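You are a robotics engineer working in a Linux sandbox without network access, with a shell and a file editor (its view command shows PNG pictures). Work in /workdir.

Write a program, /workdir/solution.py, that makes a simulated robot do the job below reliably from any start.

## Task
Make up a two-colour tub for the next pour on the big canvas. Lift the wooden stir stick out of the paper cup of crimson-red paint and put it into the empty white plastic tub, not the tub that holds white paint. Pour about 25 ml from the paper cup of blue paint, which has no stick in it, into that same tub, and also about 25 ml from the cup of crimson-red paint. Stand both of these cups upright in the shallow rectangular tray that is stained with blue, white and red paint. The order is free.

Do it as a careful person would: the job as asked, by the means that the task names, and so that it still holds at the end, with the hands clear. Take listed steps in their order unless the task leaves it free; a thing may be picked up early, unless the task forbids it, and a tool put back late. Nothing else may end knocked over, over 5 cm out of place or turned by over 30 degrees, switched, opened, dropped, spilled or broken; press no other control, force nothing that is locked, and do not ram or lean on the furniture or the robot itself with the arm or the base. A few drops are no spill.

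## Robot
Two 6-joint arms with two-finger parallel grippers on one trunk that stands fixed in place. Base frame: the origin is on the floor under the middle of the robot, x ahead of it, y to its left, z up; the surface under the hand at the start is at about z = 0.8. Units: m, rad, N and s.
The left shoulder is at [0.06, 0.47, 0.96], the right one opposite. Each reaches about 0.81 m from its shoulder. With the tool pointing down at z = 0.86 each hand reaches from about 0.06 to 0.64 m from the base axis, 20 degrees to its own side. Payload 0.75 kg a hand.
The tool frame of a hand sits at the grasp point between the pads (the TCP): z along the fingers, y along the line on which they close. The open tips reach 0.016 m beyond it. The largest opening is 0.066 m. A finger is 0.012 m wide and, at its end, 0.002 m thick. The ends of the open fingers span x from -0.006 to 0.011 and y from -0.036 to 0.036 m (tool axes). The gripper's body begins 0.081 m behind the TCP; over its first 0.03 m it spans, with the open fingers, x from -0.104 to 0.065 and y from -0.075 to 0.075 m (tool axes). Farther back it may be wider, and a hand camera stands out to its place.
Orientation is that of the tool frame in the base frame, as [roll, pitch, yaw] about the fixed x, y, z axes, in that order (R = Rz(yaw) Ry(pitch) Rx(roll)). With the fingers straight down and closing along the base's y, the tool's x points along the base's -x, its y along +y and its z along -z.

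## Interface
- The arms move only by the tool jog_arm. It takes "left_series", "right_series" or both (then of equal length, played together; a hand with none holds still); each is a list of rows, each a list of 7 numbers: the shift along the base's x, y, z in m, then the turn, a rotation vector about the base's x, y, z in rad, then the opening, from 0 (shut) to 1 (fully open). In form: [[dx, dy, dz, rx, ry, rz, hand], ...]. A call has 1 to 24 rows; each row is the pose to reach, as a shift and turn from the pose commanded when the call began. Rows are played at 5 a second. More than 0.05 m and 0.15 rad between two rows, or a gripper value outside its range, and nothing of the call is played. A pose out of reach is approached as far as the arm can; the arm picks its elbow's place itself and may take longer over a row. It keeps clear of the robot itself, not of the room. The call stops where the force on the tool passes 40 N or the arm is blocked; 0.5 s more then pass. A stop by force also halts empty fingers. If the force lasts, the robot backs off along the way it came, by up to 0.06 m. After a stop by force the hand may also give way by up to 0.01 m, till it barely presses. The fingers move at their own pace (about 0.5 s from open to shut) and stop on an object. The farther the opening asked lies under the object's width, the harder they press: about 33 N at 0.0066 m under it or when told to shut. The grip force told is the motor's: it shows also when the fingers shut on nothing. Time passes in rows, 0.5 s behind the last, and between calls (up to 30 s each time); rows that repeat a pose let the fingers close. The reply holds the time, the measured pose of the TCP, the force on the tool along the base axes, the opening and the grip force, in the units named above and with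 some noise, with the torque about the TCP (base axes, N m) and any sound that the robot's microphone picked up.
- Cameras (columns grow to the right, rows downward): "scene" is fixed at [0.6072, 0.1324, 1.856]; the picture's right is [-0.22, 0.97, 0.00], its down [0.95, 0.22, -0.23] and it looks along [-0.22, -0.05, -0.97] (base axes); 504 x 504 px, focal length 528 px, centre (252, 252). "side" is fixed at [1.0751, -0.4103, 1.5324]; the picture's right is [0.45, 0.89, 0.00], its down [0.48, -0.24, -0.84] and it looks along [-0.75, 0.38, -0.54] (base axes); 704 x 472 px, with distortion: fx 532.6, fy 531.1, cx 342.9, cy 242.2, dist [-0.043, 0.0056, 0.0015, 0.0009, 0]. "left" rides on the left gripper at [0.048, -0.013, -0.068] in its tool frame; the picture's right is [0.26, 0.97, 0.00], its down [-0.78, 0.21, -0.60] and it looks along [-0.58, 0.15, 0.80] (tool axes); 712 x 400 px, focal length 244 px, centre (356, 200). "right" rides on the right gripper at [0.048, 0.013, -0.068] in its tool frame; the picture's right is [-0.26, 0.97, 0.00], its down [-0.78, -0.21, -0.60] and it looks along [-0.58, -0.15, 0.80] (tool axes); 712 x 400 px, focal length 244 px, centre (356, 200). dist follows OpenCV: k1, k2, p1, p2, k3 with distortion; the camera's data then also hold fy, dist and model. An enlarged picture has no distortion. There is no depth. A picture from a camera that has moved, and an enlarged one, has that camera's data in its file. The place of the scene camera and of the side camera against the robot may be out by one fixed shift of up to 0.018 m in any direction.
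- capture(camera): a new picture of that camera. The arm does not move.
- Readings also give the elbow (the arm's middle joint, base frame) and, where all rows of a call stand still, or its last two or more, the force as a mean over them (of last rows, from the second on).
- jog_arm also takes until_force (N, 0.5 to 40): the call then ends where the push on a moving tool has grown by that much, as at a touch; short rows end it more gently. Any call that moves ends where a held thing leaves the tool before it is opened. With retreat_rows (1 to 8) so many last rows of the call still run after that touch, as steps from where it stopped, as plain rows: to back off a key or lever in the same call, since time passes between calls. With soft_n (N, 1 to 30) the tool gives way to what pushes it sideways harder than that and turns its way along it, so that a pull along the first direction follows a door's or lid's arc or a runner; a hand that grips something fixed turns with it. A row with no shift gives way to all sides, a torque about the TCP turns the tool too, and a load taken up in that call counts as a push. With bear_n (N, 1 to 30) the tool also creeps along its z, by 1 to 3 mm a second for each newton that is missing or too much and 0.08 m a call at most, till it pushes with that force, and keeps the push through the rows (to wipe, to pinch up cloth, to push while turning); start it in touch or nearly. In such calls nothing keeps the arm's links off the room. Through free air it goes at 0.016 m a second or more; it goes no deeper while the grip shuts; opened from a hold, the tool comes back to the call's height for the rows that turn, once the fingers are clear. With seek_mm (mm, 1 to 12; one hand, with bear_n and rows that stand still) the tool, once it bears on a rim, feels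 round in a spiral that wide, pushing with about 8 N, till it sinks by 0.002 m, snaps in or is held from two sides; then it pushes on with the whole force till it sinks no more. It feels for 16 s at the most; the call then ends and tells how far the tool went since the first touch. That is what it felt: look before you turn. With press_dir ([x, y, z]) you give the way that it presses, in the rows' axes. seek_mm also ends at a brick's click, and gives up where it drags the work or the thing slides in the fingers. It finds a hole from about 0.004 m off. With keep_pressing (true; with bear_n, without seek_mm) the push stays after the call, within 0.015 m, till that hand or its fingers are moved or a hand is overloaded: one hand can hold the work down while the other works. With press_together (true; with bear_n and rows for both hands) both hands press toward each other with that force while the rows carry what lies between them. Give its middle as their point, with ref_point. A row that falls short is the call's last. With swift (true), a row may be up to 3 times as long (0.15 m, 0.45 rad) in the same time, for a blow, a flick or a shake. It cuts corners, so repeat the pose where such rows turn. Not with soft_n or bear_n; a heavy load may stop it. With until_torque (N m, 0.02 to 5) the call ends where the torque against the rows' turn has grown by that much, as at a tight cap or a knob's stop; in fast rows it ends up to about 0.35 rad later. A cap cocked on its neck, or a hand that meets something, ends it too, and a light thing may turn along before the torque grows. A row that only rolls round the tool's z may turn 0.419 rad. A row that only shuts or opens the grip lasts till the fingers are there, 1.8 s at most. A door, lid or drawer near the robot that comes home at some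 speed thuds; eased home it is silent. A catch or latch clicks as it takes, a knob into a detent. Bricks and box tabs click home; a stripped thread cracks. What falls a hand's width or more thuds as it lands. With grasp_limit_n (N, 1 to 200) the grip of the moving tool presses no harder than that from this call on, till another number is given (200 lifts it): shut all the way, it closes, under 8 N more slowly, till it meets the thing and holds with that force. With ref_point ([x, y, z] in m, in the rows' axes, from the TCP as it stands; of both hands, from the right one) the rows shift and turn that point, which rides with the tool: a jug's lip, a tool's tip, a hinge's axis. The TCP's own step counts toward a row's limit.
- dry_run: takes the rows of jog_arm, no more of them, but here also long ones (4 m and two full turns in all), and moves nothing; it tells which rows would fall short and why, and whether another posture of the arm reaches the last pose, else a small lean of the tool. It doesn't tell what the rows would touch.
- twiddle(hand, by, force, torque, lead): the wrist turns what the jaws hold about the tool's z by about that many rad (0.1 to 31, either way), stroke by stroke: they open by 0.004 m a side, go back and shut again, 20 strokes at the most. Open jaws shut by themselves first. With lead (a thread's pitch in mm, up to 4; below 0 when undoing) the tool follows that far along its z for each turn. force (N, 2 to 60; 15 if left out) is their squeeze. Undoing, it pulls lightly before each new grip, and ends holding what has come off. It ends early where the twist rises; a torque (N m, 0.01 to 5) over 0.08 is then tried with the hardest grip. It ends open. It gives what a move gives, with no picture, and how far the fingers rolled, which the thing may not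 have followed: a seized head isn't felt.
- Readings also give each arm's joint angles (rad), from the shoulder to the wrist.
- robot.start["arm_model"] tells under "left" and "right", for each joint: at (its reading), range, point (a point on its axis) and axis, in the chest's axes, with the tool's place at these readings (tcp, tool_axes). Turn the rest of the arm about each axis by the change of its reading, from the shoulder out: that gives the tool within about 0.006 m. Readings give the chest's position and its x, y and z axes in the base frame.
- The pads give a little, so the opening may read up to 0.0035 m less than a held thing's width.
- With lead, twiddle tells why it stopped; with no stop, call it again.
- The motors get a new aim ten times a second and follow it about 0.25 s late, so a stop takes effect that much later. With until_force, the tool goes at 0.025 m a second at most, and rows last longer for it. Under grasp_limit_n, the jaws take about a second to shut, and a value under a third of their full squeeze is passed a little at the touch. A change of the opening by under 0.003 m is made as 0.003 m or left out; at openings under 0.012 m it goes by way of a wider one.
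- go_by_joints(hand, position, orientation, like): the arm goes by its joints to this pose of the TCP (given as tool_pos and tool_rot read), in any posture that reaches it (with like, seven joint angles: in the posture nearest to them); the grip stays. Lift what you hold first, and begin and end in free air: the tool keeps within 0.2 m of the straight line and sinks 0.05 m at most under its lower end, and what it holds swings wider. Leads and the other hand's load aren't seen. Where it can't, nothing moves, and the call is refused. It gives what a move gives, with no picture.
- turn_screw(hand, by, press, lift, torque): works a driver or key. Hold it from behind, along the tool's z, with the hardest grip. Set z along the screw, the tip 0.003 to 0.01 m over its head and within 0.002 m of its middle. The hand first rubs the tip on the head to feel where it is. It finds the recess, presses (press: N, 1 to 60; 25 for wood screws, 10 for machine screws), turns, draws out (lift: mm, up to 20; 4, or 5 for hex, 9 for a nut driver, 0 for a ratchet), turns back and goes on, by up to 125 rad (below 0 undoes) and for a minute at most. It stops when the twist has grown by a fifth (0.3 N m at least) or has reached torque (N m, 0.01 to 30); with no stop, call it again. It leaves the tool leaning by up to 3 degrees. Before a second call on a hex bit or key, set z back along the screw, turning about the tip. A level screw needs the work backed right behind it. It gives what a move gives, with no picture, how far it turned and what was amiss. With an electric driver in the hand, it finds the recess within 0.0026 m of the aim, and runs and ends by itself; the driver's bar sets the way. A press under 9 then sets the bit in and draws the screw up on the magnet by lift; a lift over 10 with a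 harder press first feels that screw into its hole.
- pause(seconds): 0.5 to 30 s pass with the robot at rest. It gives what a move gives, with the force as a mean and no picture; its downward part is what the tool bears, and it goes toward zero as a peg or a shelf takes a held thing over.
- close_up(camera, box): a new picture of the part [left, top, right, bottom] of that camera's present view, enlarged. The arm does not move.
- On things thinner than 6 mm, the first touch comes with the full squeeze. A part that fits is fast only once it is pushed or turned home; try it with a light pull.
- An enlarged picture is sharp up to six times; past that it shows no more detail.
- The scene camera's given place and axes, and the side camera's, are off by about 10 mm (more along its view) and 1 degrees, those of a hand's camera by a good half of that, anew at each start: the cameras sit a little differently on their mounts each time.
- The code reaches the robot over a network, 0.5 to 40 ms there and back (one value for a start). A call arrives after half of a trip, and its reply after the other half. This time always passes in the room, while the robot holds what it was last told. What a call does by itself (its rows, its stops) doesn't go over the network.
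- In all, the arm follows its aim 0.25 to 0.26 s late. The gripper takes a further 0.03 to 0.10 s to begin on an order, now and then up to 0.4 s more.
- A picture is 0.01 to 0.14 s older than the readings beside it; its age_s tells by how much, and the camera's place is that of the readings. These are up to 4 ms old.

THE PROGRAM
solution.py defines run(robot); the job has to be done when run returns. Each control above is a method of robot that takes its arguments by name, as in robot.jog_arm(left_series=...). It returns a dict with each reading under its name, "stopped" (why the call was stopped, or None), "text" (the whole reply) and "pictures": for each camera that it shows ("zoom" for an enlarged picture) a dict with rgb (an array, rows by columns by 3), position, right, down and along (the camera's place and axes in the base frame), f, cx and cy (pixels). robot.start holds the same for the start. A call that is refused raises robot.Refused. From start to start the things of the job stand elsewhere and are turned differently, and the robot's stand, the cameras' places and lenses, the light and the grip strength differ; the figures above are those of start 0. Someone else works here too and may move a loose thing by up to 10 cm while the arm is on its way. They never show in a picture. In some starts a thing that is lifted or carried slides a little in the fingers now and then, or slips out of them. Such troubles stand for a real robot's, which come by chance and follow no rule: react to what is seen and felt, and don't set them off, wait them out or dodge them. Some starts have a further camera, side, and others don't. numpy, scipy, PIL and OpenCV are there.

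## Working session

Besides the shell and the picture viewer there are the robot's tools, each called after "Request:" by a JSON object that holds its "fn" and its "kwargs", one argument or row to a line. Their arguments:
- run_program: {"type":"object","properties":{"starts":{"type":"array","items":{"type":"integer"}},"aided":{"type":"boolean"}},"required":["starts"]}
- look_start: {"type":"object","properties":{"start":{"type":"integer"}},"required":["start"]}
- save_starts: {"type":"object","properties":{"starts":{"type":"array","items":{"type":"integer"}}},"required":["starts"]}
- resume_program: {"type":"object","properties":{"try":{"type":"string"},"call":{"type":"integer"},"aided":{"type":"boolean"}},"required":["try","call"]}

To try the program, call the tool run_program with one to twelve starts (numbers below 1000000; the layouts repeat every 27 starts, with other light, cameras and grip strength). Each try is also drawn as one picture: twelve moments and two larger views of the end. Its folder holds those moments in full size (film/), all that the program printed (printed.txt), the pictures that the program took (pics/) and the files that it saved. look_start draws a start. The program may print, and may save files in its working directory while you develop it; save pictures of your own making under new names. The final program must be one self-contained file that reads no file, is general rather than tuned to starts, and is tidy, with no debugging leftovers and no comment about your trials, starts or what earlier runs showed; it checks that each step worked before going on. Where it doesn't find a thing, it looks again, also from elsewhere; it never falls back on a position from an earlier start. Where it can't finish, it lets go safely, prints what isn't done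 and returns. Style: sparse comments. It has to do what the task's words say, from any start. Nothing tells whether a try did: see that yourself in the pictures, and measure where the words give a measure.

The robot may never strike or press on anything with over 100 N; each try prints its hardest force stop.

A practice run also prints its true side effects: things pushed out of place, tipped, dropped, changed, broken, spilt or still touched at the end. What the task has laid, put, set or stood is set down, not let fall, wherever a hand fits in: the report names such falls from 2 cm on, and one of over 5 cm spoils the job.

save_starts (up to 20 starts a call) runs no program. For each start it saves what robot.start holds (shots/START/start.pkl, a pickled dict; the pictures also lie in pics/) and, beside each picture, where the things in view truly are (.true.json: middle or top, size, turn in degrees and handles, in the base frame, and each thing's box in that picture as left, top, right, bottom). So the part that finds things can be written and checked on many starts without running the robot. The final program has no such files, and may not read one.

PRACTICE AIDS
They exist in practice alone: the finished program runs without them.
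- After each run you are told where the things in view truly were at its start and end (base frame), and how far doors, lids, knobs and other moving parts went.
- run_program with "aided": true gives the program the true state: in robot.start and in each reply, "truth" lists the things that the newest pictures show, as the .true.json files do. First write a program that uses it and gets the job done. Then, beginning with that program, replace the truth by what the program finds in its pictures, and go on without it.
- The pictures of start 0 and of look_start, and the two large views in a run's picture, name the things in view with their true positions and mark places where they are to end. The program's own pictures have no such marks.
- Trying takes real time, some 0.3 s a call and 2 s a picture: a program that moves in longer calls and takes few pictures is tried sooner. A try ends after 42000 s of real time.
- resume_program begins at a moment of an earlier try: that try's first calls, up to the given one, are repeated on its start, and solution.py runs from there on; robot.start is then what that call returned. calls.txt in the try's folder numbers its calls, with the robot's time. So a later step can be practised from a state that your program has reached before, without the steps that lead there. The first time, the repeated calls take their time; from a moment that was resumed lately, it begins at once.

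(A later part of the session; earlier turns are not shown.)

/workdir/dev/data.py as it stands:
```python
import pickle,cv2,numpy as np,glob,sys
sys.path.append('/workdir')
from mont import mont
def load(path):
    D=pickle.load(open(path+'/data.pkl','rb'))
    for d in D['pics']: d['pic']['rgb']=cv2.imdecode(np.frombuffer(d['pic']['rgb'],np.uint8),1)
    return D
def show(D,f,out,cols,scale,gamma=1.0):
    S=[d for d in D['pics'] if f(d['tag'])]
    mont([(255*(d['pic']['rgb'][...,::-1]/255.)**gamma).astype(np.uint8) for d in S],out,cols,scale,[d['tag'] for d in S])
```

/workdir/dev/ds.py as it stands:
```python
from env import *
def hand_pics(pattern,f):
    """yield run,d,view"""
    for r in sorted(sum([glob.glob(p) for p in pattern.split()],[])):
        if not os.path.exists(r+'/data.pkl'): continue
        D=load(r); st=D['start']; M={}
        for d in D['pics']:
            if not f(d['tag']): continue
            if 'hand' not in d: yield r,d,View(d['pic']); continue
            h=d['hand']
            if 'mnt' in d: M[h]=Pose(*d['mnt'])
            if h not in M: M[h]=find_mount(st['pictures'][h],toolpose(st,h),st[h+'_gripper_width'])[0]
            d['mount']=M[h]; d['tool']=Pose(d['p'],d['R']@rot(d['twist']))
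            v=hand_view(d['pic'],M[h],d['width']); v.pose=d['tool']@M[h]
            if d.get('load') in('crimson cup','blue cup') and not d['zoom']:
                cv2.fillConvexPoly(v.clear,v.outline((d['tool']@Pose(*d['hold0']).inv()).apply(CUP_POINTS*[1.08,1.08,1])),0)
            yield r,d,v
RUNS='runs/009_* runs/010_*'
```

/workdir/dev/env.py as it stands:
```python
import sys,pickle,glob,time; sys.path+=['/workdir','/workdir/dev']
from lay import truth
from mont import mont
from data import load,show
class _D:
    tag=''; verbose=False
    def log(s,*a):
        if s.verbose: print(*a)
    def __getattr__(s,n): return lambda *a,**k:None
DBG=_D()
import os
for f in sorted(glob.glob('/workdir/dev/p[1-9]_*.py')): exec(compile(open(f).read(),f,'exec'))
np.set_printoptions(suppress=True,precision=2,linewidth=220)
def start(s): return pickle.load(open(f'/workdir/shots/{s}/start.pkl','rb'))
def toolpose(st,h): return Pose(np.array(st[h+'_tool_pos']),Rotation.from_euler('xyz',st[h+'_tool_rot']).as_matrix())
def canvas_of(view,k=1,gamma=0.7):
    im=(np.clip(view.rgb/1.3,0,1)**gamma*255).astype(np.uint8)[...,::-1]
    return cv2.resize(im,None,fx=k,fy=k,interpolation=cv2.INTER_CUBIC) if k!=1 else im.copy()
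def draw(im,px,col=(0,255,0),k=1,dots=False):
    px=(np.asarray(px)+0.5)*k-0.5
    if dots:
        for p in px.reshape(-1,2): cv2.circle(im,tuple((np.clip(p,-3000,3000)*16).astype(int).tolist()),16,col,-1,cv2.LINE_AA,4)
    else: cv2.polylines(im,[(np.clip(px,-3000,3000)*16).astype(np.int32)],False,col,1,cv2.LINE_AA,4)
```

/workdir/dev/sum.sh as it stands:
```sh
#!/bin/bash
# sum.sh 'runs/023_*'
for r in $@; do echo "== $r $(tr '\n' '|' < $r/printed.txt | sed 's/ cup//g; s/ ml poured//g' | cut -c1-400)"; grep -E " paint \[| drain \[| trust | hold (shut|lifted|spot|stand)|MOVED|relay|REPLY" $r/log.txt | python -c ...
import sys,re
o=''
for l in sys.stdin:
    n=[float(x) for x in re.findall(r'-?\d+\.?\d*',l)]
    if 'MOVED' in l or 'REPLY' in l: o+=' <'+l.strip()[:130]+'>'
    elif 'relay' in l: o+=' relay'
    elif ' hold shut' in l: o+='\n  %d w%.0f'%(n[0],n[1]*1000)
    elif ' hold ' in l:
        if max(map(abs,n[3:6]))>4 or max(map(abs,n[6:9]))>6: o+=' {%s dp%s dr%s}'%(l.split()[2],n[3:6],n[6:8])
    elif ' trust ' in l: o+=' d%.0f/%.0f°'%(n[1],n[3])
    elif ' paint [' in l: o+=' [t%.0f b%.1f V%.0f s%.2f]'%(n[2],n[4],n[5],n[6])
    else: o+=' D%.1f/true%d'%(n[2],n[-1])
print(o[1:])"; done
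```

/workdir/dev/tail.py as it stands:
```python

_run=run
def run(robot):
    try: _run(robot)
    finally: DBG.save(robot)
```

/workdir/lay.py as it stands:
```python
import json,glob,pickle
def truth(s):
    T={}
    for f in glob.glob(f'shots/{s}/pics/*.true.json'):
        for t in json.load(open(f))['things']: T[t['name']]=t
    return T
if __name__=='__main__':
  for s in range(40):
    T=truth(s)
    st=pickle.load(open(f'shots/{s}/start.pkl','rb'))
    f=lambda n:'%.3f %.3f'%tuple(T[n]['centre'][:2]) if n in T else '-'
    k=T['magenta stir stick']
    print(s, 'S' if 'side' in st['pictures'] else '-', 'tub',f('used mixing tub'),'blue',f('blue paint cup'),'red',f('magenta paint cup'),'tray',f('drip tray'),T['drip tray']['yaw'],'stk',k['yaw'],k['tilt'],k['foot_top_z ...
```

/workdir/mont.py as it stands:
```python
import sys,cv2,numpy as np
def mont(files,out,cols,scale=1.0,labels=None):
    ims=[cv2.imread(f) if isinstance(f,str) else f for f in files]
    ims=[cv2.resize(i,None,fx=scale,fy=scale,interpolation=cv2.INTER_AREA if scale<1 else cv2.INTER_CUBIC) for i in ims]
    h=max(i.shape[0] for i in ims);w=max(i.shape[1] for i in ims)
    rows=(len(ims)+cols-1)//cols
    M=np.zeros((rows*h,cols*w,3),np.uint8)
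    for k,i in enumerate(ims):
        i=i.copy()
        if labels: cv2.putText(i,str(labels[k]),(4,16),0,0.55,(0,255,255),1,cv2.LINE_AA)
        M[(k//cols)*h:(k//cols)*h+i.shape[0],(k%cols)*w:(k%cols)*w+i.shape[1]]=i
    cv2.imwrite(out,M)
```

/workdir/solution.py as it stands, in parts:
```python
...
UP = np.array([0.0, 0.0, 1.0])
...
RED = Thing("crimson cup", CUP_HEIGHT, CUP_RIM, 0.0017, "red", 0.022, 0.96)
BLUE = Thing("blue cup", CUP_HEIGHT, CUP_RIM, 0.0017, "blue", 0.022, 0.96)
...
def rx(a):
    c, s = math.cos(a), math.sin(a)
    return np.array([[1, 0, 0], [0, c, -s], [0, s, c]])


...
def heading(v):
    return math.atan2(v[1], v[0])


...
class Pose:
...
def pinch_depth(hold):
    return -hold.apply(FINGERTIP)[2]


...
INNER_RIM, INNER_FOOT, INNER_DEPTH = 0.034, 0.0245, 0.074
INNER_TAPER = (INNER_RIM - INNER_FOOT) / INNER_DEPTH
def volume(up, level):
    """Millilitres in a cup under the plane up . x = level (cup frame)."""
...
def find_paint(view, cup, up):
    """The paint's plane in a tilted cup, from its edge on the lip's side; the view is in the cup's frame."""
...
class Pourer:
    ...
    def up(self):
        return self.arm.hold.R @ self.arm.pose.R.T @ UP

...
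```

Request:
{"fn": "run_program", "kwargs": {
  "starts": [8,14,15,16,39,22],
  "aided": true
}}

```text
start 8: the program ran to its end; ended at 214 s after 66 calls; force stops 0; side effects: blue cup tipped; spilled 42 ml or g; blue cup is still touched; something was spilt; picture: runs/024_start8/film.png
truly, at the start (base frame, m): magenta stir stick middle [0.675, 0.238, 0.867], turned 148.0 degrees; used mixing tub middle [0.349, 0.147, 0.854], turned 108.0 degrees; blue paint cup middle [0.454, -0.044, 0.839], turned -75.0 degrees; drip tray middle [0.52, 0.15, 0.811], turned 90.0 degrees; magenta paint cup middle [0.693, 0.227, 0.839], turned 90.0 degrees; white stir stick middle [0.427, -0.441, 0.861], turned 109.0 degrees; white paint tub middle [0.43, -0.45, 0.854], turned 90.0 degrees; airbrush trigger middle [0.512, 0.315, 0.811], slid to -0.0 (shut 0.0, open 0.003); airbrush middle [0.522, 0.342, 0.808], turned 179.0 degrees; upturned paper cup middle [0.654, 0.122, 0.839], turned -50.0 degrees
truly, at the end (base frame, m): magenta stir stick middle [0.675, 0.238, 0.867], turned 148.0 degrees; used mixing tub middle [0.349, 0.147, 0.854], turned 108.0 degrees; blue paint cup middle [0.319, 0.259, 0.982], turned -65.0 degrees; drip tray middle [0.52, 0.15, 0.811], turned 90.0 degrees; magenta paint cup middle [0.693, 0.227, 0.839], turned 90.0 degrees; airbrush trigger middle [0.512, 0.315, 0.811], slid to -0.0 (shut 0.0, open 0.003); airbrush middle [0.522, 0.342, 0.808], turned 179.0 degrees; white stir stick middle [0.427, -0.441, 0.861], turned 109.0 degrees; white paint tub middle [0.43, -0.45, 0.854], turned 90.0 degrees; white paint bottle cap middle [0.368, -0.87, 0.951], turned 130.0 degrees; upturned paper cup middle [0.654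, 0.122, 0.839], turned -50.0 degrees; white paint bottle middle [0.368, -0.87, 0.878], turned 130.0 degrees
truly, parts that move: airbrush trigger slides from 0 (shut) to 3 (open) mm: -0 at the start, -0 to -0 on the way, -0 at the end
own 18.5 left 51.2
own 36.6 left 33.2
again 30.9

start 14: the program ran to its end; ended at 163 s after 51 calls; force stops 0; side effects: blue cup tipped; spilled 25 ml or g; blue cup is still touched; something was spilt; picture: runs/024_start14/film.png
truly, at the start (base frame, m): magenta stir stick middle [0.675, 0.288, 0.867], turned 148.0 degrees; used mixing tub middle [0.339, 0.324, 0.854], turned -74.0 degrees; blue paint cup middle [0.492, -0.034, 0.839], turned 100.0 degrees; drip tray middle [0.472, 0.146, 0.811], turned -179.0 degrees; magenta paint cup middle [0.693, 0.277, 0.839], turned 90.0 degrees; white stir stick middle [0.427, -0.391, 0.861], turned 109.0 degrees; white paint tub middle [0.43, -0.4, 0.854], turned 90.0 degrees; airbrush middle [0.522, 0.392, 0.808], turned 179.0 degrees; white paint bottle cap middle [0.368, -0.82, 0.951], turned 130.0 degrees
truly, at the end (base frame, m): magenta stir stick middle [0.675, 0.288, 0.867], turned 148.0 degrees; used mixing tub middle [0.339, 0.324, 0.854], turned -74.0 degrees; blue paint cup middle [0.317, 0.075, 0.981], turned 100.0 degrees; drip tray middle [0.472, 0.146, 0.811], turned -179.0 degrees; magenta paint cup middle [0.693, 0.277, 0.839], turned 90.0 degrees; blue stir stick middle [0.39, -0.1, 0.801], turned 90.0 degrees; white paint bottle cap middle [0.368, -0.82, 0.951], turned 130.0 degrees; white stir stick middle [0.427, -0.391, 0.861], turned 109.0 degrees; white paint tub middle [0.43, -0.4, 0.854], turned 90.0 degrees;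 upturned paper cup middle [0.654, 0.172, 0.839], turned -50.0 degrees; white paint bottle middle [0.368, -0.82, 0.878], turned 130.0 degrees; turquoise paint bottle cap middle [0.38, -0.902, 0.951], turned 116.0 degrees; airbrush middle [0.522, 0.392, 0.808], turned 179.0 degrees
truly, parts that move: airbrush trigger slides from 0 (shut) to 3 (open) mm: -0 at the start, -0 to -0 on the way, -0 at the end
own 26.5 left 40.1
again 39.0

start 15: the program ran to its end; ended at 213 s after 65 calls; force stops 0; side effects: blue cup tipped; spilled 31 ml or g; blue cup is still touched; something was spilt; picture: runs/024_start15/film.png
truly, at the start (base frame, m): magenta stir stick middle [0.675, 0.238, 0.867], turned 148.0 degrees; used mixing tub middle [0.358, 0.173, 0.854], turned -61.0 degrees; blue paint cup middle [0.426, -0.002, 0.839], turned 92.0 degrees; drip tray middle [0.52, 0.15, 0.811], turned 90.0 degrees; magenta paint cup middle [0.693, 0.227, 0.839], turned 90.0 degrees; white stir stick middle [0.427, -0.441, 0.861], turned 109.0 degrees; white paint tub middle [0.43, -0.45, 0.854], turned 90.0 degrees; airbrush trigger middle [0.512, 0.315, 0.811], slid to -0.0 (shut 0.0, open 0.003); airbrush middle [0.522, 0.342, 0.808], turned 179.0 degrees
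truly, at the end (base frame, m): magenta stir stick middle [0.675, 0.238, 0.867], turned 148.0 degrees; used mixing tub middle [0.358, 0.173, 0.854], turned -61.0 degrees; blue paint cup middle [0.31, 0.028, 0.974], turned 112.0 degrees; drip tray middle [0.52, 0.15, 0.811], turned 90.0 degrees; magenta paint cup middle [0.693, 0.227, 0.839], turned 90.0 degrees; blue stir stick middle [0.39, -0.15, 0.801], turned 90.0 degrees; white stir stick middle [0.427, -0.441, 0.861], turned 109.0 degrees; white paint tub middle [0.43, -0.45, 0.854], turned 90.0 degrees; upturned paper cup middle [0.654, 0.122, 0.839], turned -50.0 degrees; white paint bottle cap middle [0.368, -0.87, 0.951], turned 130.0 degrees; airbrush trigger middle [0.512, 0.315, 0.811], slid to -0.0 (shut 0.0, open 0.003); airbrush middle [0.522, 0.342, 0.808], turned 179.0 degrees; white paint bottle middle [0.368, -0.87, 0.878], turned 130.0 degrees
truly, parts that move: airbrush trigger slides from 0 (shut) to 3 (open) mm: -0 at the start, -0 to -0 on the way, -0 at the end
own 21.4 left 39.8
own 32.0 left 29.1
again 29.2

start 16: the program ran to its end; ended at 163 s after 49 calls; force stops 0; side effects: blue cup tipped; spilled 26 ml or g; blue cup is still touched; something was spilt; picture: runs/024_start16/film.png
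truly, at the start (base frame, m): magenta stir stick middle [0.675, 0.288, 0.867], turned 148.0 degrees; used mixing tub middle [0.375, 0.256, 0.854], turned 102.0 degrees; blue paint cup middle [0.498, 0.052, 0.839], turned -99.0 degrees; drip tray middle [0.52, 0.2, 0.811], turned 90.0 degrees; magenta paint cup middle [0.693, 0.277, 0.839], turned 90.0 degrees; white stir stick middle [0.427, -0.391, 0.861], turned 109.0 degrees; white paint tub middle [0.43, -0.4, 0.854], turned 90.0 degrees; airbrush middle [0.522, 0.392, 0.808], turned 179.0 degrees; white paint bottle cap middle [0.368, -0.82, 0.951], turned 130.0 degrees
truly, at the end (base frame, m): magenta stir stick middle [0.675, 0.288, 0.867], turned 148.0 degrees; used mixing tub middle [0.375, 0.256, 0.854], turned 102.0 degrees; blue paint cup middle [0.316, 0.103, 0.975], turned -90.0 degrees; drip tray middle [0.52, 0.2, 0.811], turned 90.0 degrees; magenta paint cup middle [0.693, 0.277, 0.839], turned 90.0 degrees; blue stir stick middle [0.39, -0.1, 0.801], turned 90.0 degrees; white paint bottle cap middle [0.368, -0.82, 0.951], turned 130.0 degrees; white paint tub middle [0.43, -0.4, 0.854], turned 90.0 degrees; upturned paper cup middle [0.654, 0.172, 0.839], turned -50.0 degrees; airbrush middle [0.522, 0.392, 0.808], turned 179.0 degrees; white paint bottle middle [0.368, -0.82, 0.878], turned 130.0 degrees; turquoise paint bottle cap middle [0.38, -0.902, 0.951], turned 116.0 degrees
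truly, parts that move: airbrush trigger slides from 0 (shut) to 3 (open) mm: -0 at the start, -0 to -0 on the way, -0 at the end
own 25.9 left 38.9
again 38.0

start 39: the program ran to its end; ended at 212 s after 62 calls; force stops 0; side effects: blue cup tipped; spilled 20 ml or g; blue cup is still touched; something was spilt; picture: runs/024_start39/film.png
truly, at the start (base frame, m): magenta stir stick middle [0.675, 0.238, 0.867], turned 148.0 degrees; used mixing tub middle [0.344, 0.21, 0.854], turned -84.0 degrees; blue paint cup middle [0.38, 0.034, 0.839], turned 21.0 degrees; drip tray middle [0.52, 0.15, 0.811], turned 90.0 degrees; magenta paint cup middle [0.693, 0.227, 0.839], turned 90.0 degrees; white stir stick middle [0.427, -0.441, 0.861], turned 109.0 degrees; white paint tub middle [0.43, -0.45, 0.854], turned 90.0 degrees; airbrush trigger middle [0.512, 0.315, 0.811], slid to -0.0 (shut 0.0, open 0.003); airbrush middle [0.522, 0.342, 0.808], turned 179.0 degrees
truly, at the end (base frame, m): magenta stir stick middle [0.675, 0.238, 0.867], turned 148.0 degrees; used mixing tub middle [0.344, 0.21, 0.854], turned -84.0 degrees; blue paint cup middle [0.316, 0.065, 0.97], turned 115.0 degrees; drip tray middle [0.52, 0.15, 0.811], turned 90.0 degrees; magenta paint cup middle [0.693, 0.227, 0.839], turned 90.0 degrees; blue stir stick middle [0.39, -0.15, 0.801], turned 90.0 degrees; white stir stick middle [0.427, -0.441, 0.861], turned 109.0 degrees; white paint tub middle [0.43, -0.45, 0.854], turned 90.0 degrees; airbrush trigger middle [0.512, 0.315, 0.811], slid to -0.0 (shut 0.0, open 0.003); airbrush middle [0.522, 0.342, 0.808], turned 179.0 degrees; white paint bottle cap middle [0.368, -0.87, 0.951], turned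 130.0 degrees; white paint bottle middle [0.368, -0.87, 0.878], turned 130.0 degrees
truly, parts that move: airbrush trigger slides from 0 (shut) to 3 (open) mm: -0 at the start, -0 to -0 on the way, -0 at the end
own 20.1 left 39.0
own 23.1 left 35.9
again 36.0

start 22: the program crashed; ended at 171 s after 59 calls; force stops 0; side effects: blue cup tipped; spilled 27 ml or g; blue cup is still touched; something was spilt; picture: runs/024_start22/film.png
truly, at the start (base frame, m): magenta stir stick middle [0.675, 0.288, 0.867], turned 148.0 degrees; used mixing tub middle [0.346, 0.106, 0.854], turned 3.0 degrees; blue paint cup middle [0.54, 0.042, 0.839], turned -21.0 degrees; drip tray middle [0.52, 0.2, 0.811], turned 90.0 degrees; magenta paint cup middle [0.693, 0.277, 0.839], turned 90.0 degrees; white stir stick middle [0.427, -0.391, 0.861], turned 109.0 degrees; airbrush trigger middle [0.512, 0.365, 0.811], slid to -0.0 (shut 0.0, open 0.003); airbrush middle [0.522, 0.392, 0.808], turned 179.0 degrees; white paint tub middle [0.43, -0.4, 0.854], turned 90.0 degrees; white paint bottle cap middle [0.368, -0.82, 0.951], turned 130.0 degrees; upturned paper cup middle [0.654, 0.172, 0.839], turned -50.0 degrees
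truly, at the end (base frame, m): magenta stir stick middle [0.675, 0.288, 0.867], turned 148.0 degrees; used mixing tub middle [0.346, 0.106, 0.854], turned 3.0 degrees; blue paint cup middle [0.326, 0.234, 0.963], turned -26.0 degrees; drip tray middle [0.52, 0.2, 0.811], turned 90.0 degrees; magenta paint cup middle [0.693, 0.277, 0.839], turned 90.0 degrees; airbrush middle [0.522, 0.392, 0.808], turned 179.0 degrees; white paint bottle cap middle [0.368, -0.82, 0.951], turned 130.0 degrees; white stir stick middle [0.427, -0.391, 0.861], turned 109.0 degrees; upturned paper cup middle [0.654, 0.172, 0.839], turned -50.0 degrees; white paint tub middle [0.43, -0.4, 0.854], turned 90.0 degrees; blue stir stick middle [0.39, -0.1, 0.801], turned 90.0 degrees; white paint bottle middle [0.368, -0.82, 0.878], turned 130.0 degrees; turquoise paint bottle cap middle [0.38, -0.902, 0.951], turned 116.0 degrees
truly, parts that move: airbrush trigger slides from 0 (shut) to 3 (open) mm: -0 at the start, -0 to -0 on the way, -0 at the end
own 5.2 left 35.1
own 15.9 left 24.4
Traceback (most recent call last):
  File "solution.py", line 1726, in run
    total=left+poured; left=pr.drain(total-DOSE); poured=total-left; print('own %.1f left %.1f'%(poured,left))
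                            ~~~~~~~~^^^^^^^^^^^^
  File "solution.py", line 1677, in drain
    self.tilt_to(tilt, 0.035)
    ~~~~~~~~~~~~^^^^^^^^^^^^^
  File "solution.py", line 1654, in tilt_to
    self.arm.follow(self.arm.postures([self.pose(between) for between in tilts]))
                    ~~~~~~~~~~~~~~~~~^^^^^^^^^^^^^^^^^^^^^^^^^^^^^^^^^^^^^^^^^^^
  File "solution.py", line 317, in postures
    raise Trouble(f"the {self.hand} arm cannot follow this path")
<run_path>.Trouble: the left arm cannot follow this path
```

```bash
cd /workdir; dev/sum.sh runs/024_*; grep calibrated runs/024_*/log.txt | cut -c1-230
```

```text
== runs/024_start14 own 26.5 left 40.1|again 39.0|
  50 w5 d25/4° d25/0° [t21 b55.4 V63 s0.30] [t48 b54.0 V68 s0.37] D62.0/true65 [t54 b62.4 V40 s0.26] [t54 b62.7 V39 s0.34]
== runs/024_start15 own 21.4 left 39.8|own 32.0 left 29.1|again 29.2|
  55 w4 d27/5° d25/5° [t23 b55.7 V62 s0.19] [t48 b55.5 V63 s0.38] D63.8/true65 [t55 b62.5 V40 s0.30] D65.2/true67 [t55 b66.2 V29 s0.21] [t59 b66.2 V29 s0.27]
== runs/024_start16 own 25.9 left 38.9|again 38.0|
  49 w5 d29/3° d30/2° [t21 b54.6 V66 s0.40] [t47 b54.4 V66 s0.36] D63.2/true64 [t54 b62.8 V39 s0.33] [t54 b63.1 V38 s0.32]
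  53 w4 d35/8° d36/2° [t21 b57.5 V56 s0.36] [t50 b61.8 V42 s0.34] D72.3/true66 [t64 b64.1 V35 s0.19] D74.9/true69 [t67 b68.0 V24 s0.14]
== runs/024_start39 own 20.1 left 39.0|own 23.1 left 35.9|again 36.0|
  48 w5 d33/3° d33/1° [t21 b52.3 V74 s0.29] [t45 b56.1 V61 s0.31] D64.5/true61 [t56 b62.7 V39 s0.18] D66.4/true62 [t56 b63.8 V36 s0.27] [t55 b63.7 V36 s0.24]
== runs/024_start8 own 18.5 left 51.2|own 36.6 left 33.2|again 30.9|
  55 w5 d29/1° d30/2° [t21 b53.2 V71 s0.56] [t45 b53.1 V71 s0.46] D60.9/true62 [t48 b58.8 V51 s0.24] D63.1/true68 [t54 b64.7 V33 s0.29] [t56 b65.6 V31 s0.31]
runs/024_start14/log.txt:  26.7 calibrated [ 0.342  0.699 -1.44 ] [0.02  0.009] [[8, 1, -6], [2, 0, 11], [5, -1, 10], [1, 1, -3], [-6, 1, 17], [-2, 5, -2], [-6, 1, 4]]
runs/024_start15/log.txt:  27.5 calibrated [0.906 1.026 4.885] [-0.007 -0.019] [[1, -4, -2], [-5, -2, 1], [-4, -8, 3], [-2, 4, 2], [-2, -5, 2], [0, 2, 2], [-1, -2, 7], [1, 3, 4], [4, 2, 3]]
runs/024_start16/log.txt:  28.1 calibrated [-0.66   0.903 -4.379] [-0.005  0.021] [[0, -1, -1], [2, -1, 8], [2, -4, 6], [-4, 2, 0], [-2, 2, 8], [-3, 0, 1], [0, 6, 1]]
runs/024_start22/log.txt:  26.4 calibrated [-2.064 -1.427  2.424] [ 0.003 -0.018] [[-3, 1, 5], [7, 6, -12], [-1, 5, -3], [0, -4, -3], [1, -1, -3], [1, 0, -2], [4, -14, -15], [-1, -13, -6]]
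runs/024_start39/log.txt:  25.7 calibrated [-1.006  0.727 -0.611] [ 0.016 -0.043] [[5, -3, 3], [2, 1, 0], [-2, -1, 5], [0, -1, 0], [0, 5, 1], [-2, 1, 2], [0, 3, 2]]
runs/024_start8/log.txt:  27.2 calibrated [0.368 1.051 1.77 ] [0.025 0.013] [[5, -3, -3], [3, 1, 3], [4, -2, 7], [0, 1, -2], [0, 2, 8], [-1, 1, 2], [-5, 4, -5], [-5, 4, 1]]
```

```bash
cd /workdir
cat > dev/tab.py <<'E'
from ds import *
rows=[]
for r,d,v in hand_pics('runs/013_* runs/023_* runs/024_*',lambda t:t.startswith('pour')):
    if not d['zoom'] or 'hold' not in d: continue
    hold=Pose(*d['hold']); v.pose=hold@d['mount']; up=hold.R@d['tool'].R.T@UP; cup=RED if 'crim' in d['load'] else BLUE
    if up[2]>math.cos(.25): continue
    T=d['truth']['blue paint cup' if cup is BLUE else 'magenta paint cup']
    u,level,s=find_paint(v,cup,up); th=math.acos(u[2]); z0=(level+INNER_RIM*math.sin(th))/(u[2]-INNER_TAPER*math.sin(th))
    rows.append(dict(run=r[5:],t=d['t'],cup=cup.content,tilt=np.degrees(th),true=T['tilt'],z0=z0,sure=s,V=volume(u,level),roll=np.degrees(math.asin(hold.R[2,1])),pitch=np.degrees(math.asin(-hold.R[2,2])),depth=pinch_depth(hold),w=d['width'],twist=np.degrees(d['twist']),y=hold.p[1],q=d['q'],head=np.degrees(heading(u))))
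pickle.dump(rows,open('dev/rows.pkl','wb'))
E
python dev/tab.py; cat > dev/a.py <<'E'
from env import *
rows=pickle.load(open('dev/rows.pkl','rb'))
def V(z0,t):
    t=math.radians(t); return volume(rx(t)[:,2],z0*(math.cos(t)-INNER_TAPER*math.sin(t))-INNER_RIM*math.sin(t))
last=None
for r in rows:
    if r['tilt']<27: print('\n%-11s %-4s roll%5.1f p%3.0f d%3.0f y%5.1f w%.1f'%(r['run'].replace('start',''),r['cup'],r['roll'],r['pitch'],r['depth']*1e3,r['y']*1e3,r['w']*1e3),end=''); last=r['roll']
    print(' |%se%+.1f V%.0f>%.0f'%('' if abs(r['roll']-last)<.7 else 'R%.1f '%r['roll'],r['true']-r['tilt'],r['V'],V(r['z0'],r['true'])),end='')
E
python dev/a.py
```

```text
013_0       blue roll -3.8 p 71 d 24 y-29.6 w3.8 |e-0.4 V70>70 |e+0.1 V63>63 |e-0.7 V36>37
013_0       red  roll -6.9 p 63 d 21 y-29.6 w5.6 |e+0.7 V71>70 |e+0.7 V70>68 |e+0.4 V42>41
013_10      blue roll -6.9 p 34 d 38 y-31.5 w5.0 |e+17.5 V86>54 |e+13.7 V56>28 |e+10.9 V47>24
013_10      blue roll -4.2 p 51 d 18 y-30.5 w5.0 |e+5.5 V61>53 |e+4.5 V54>43 |e+3.4 V24>19
013_10      red  roll -5.2 p 62 d 17 y-30.3 w3.9 |e+1.4 V85>83 |e+1.5 V86>82 |e+0.1 V62>62
013_11      blue roll -4.5 p 63 d 20 y-30.0 w5.2 |e+2.1 V55>52 |e+2.0 V56>50 |e+1.3 V24>22
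013_11      red  roll -6.2 p 61 d 21 y-29.7 w5.5 |e+0.6 V101>100 |e+0.1 V96>96 |e-0.5 V64>65
013_12      blue roll -2.9 p 73 d 22 y-29.9 w5.1 |e+2.2 V66>63 |e+2.2 V70>64 |e+1.1 V38>36
013_12      red  roll -2.5 p 73 d 20 y-29.8 w3.6 |e+1.7 V68>66 |e+2.2 V76>70 |e+1.1 V45>42
013_13      blue roll -7.3 p 62 d 21 y-29.4 w5.6 |e-1.9 V75>78 |e-1.5 V72>76 |e-1.0 V43>45
013_13      red  roll -6.0 p 61 d 21 y-29.4 w6.2 |e+0.0 V100>100 |e-0.5 V99>100 |e-1.0 V60>63
013_5       blue roll -5.2 p 63 d 19 y-30.2 w5.5 |e+3.5 V72>67 |e+3.0 V76>67 |e+2.8 V40>34
013_5       red  roll -2.2 p 65 d 27 y-30.4 w3.8 |e+0.5 V82>81 |e-0.0 V73>73 |e+0.7 V40>39
013_8       blue roll -5.4 p 61 d 19 y-29.3 w4.7 |e+2.7 V71>67 |e+2.5 V71>65 |e+1.1 V34>32
013_9       blue roll -6.9 p 70 d 27 y-29.1 w5.4 |e-2.0 V61>64 |e-2.1 V53>58 |e-2.3 V28>32
013_9       red  roll -7.0 p 62 d 18 y-30.8 w5.1 |e-1.6 V95>98 |e-2.4 V89>94 |e-3.2 V60>69
023_10      blue roll -4.8 p 72 d 29 y-29.1 w5.3 |e+1.9 V55>53 |e+1.8 V54>49 |e+1.0 V29>27
023_10      red  roll -6.4 p 66 d 24 y-29.5 w5.3 |e-0.8 V77>79 |e-0.9 V75>78 |e-2.0 V55>61 |e-1.8 V50>54
023_12      blue roll -6.2 p 77 d 33 y-28.2 w4.4 |e+0.1 V61>61 |e-1.1 V56>59 |R-5.0 e+0.4 V33>32 |R-4.1 e+1.5 V28>25
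023_12      red  roll -3.4 p 69 d 24 y-29.3 w4.7 |e-0.8 V72>73 |e-3.2 V66>74 |e-2.8 V42>49 |e-3.1 V41>48
023_2       blue roll -6.0 p 74 d 30 y-29.0 w4.9 |e+0.5 V77>77 |e+0.4 V72>71 |e+0.0 V47>47
023_2       red  roll -5.3 p 67 d 27 y-29.0 w5.6 |e-0.6 V92>93 |e-0.9 V89>91 |e-1.1 V75>78 |e-2.6 V64>71
023_6       blue roll -0.8 p 77 d 33 y-29.0 w4.0 |e-4.7 V49>55 |e-3.9 V41>50 |e-4.2 V16>23
023_6       red  roll -1.1 p 69 d 26 y-29.2 w4.5 |e-2.8 V94>98 |e-2.8 V88>95 |R-3.4 e-4.7 V59>72
023_8       blue roll -6.0 p 75 d 30 y-28.6 w4.2 |e+1.5 V73>70 |e+1.1 V73>70 |R-4.8 e+2.5 V58>51
023_8       blue roll -5.6 p 82 d 29 y-29.1 w3.1 |e+2.4 V58>55 |e+1.4 V57>54
023_8       blue roll -5.1 p 73 d 29 y-28.6 w4.9 |e+2.3 V47>44 |e+2.4 V49>43 |e+2.3 V34>30
023_8       red  roll -3.6 p 67 d 21 y-29.2 w4.3 |e+3.3 V102>97 |e+2.9 V100>93 |e+2.5 V70>64
024_14      blue roll -5.3 p 72 d 24 y-29.1 w4.6 |e+2.6 V63>59 |e+3.0 V68>59 |e+3.1 V40>33 |e+3.0 V39>33
024_15      blue roll -2.9 p 77 d 28 y-29.2 w3.5 |e+1.3 V62>60 |e+0.7 V63>61 |R-1.8 e+2.4 V40>34 |R-1.6 e+1.7 V29>26 |R-1.6 e+1.5 V29>26
024_16      blue roll -5.3 p 74 d 30 y-28.8 w4.6 |e+0.5 V66>65 |e+0.9 V66>64 |e+1.0 V39>37 |e+0.6 V38>37
024_22      blue roll -3.0 p 77 d 36 y-27.5 w4.3 |e-7.5 V56>66 |e-6.8 V42>57 |e-6.6 V35>55 |e-10.0 V24>52
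024_39      blue roll -6.7 p 72 d 35 y-27.3 w5.3 |e-2.3 V74>77 |e-4.0 V61>70 |e-4.0 V39>49 |e-6.0 V36>50 |e-5.4 V36>49
024_8       blue roll -5.3 p 76 d 28 y-29.3 w4.6 |e+1.7 V71>68 |e+0.5 V71>70 |R-0.9 e+4.7 V51>40 |R-2.1 e+4.2 V33>26 |R-2.3 e+3.7 V31>24
```

```bash
cd /workdir; ls dev; wc -l dev/p*.py; cat dev/build.sh
```

```text
a.py
arm0.py
base.py
build.sh
data.py
dbg.py
ds.py
e1.py
e2.py
e3.py
e4.py
e5.py
ed.py
env.py
exp.sh
exp_head.py
fake.py
fk.sh
p1_base.py
p2_arm.py
p3_plan.py
p4_view.py
p5_find.py
p6_room.py
p7_job.py
pv.py
rows.pkl
sum.sh
t1.py
t2.py
t_fing.py
t_level.py
t_pour.py
t_rim.py
t_scene.py
t_scene2.py
t_stick.py
t_tray.py
t_tray2.py
tab.py
tail.py
x.py
x_spill.py
  129 dev/p1_base.py
  218 dev/p2_arm.py
  268 dev/p3_plan.py
  173 dev/p4_view.py
  306 dev/p5_find.py
  166 dev/p6_room.py
  394 dev/p7_job.py
   14 dev/pv.py
 1668 total
#!/bin/bash
# build.sh dev|final
cd /workdir
if [ "$1" = final ]; then
  cat dev/p[1-9]_*.py | grep -v '#D$' | python -c "
import sys,re
s=sys.stdin.read()
s=re.sub(r'\n+(# -{64} )',r'\n\n\n\1',s)
print(s.rstrip())" > solution.py
else
  cat dev/p1_base.py dev/dbg.py dev/p[2-9]_*.py dev/tail.py > solution.py
fi
python -m py_compile solution.py && wc -l solution.py
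```

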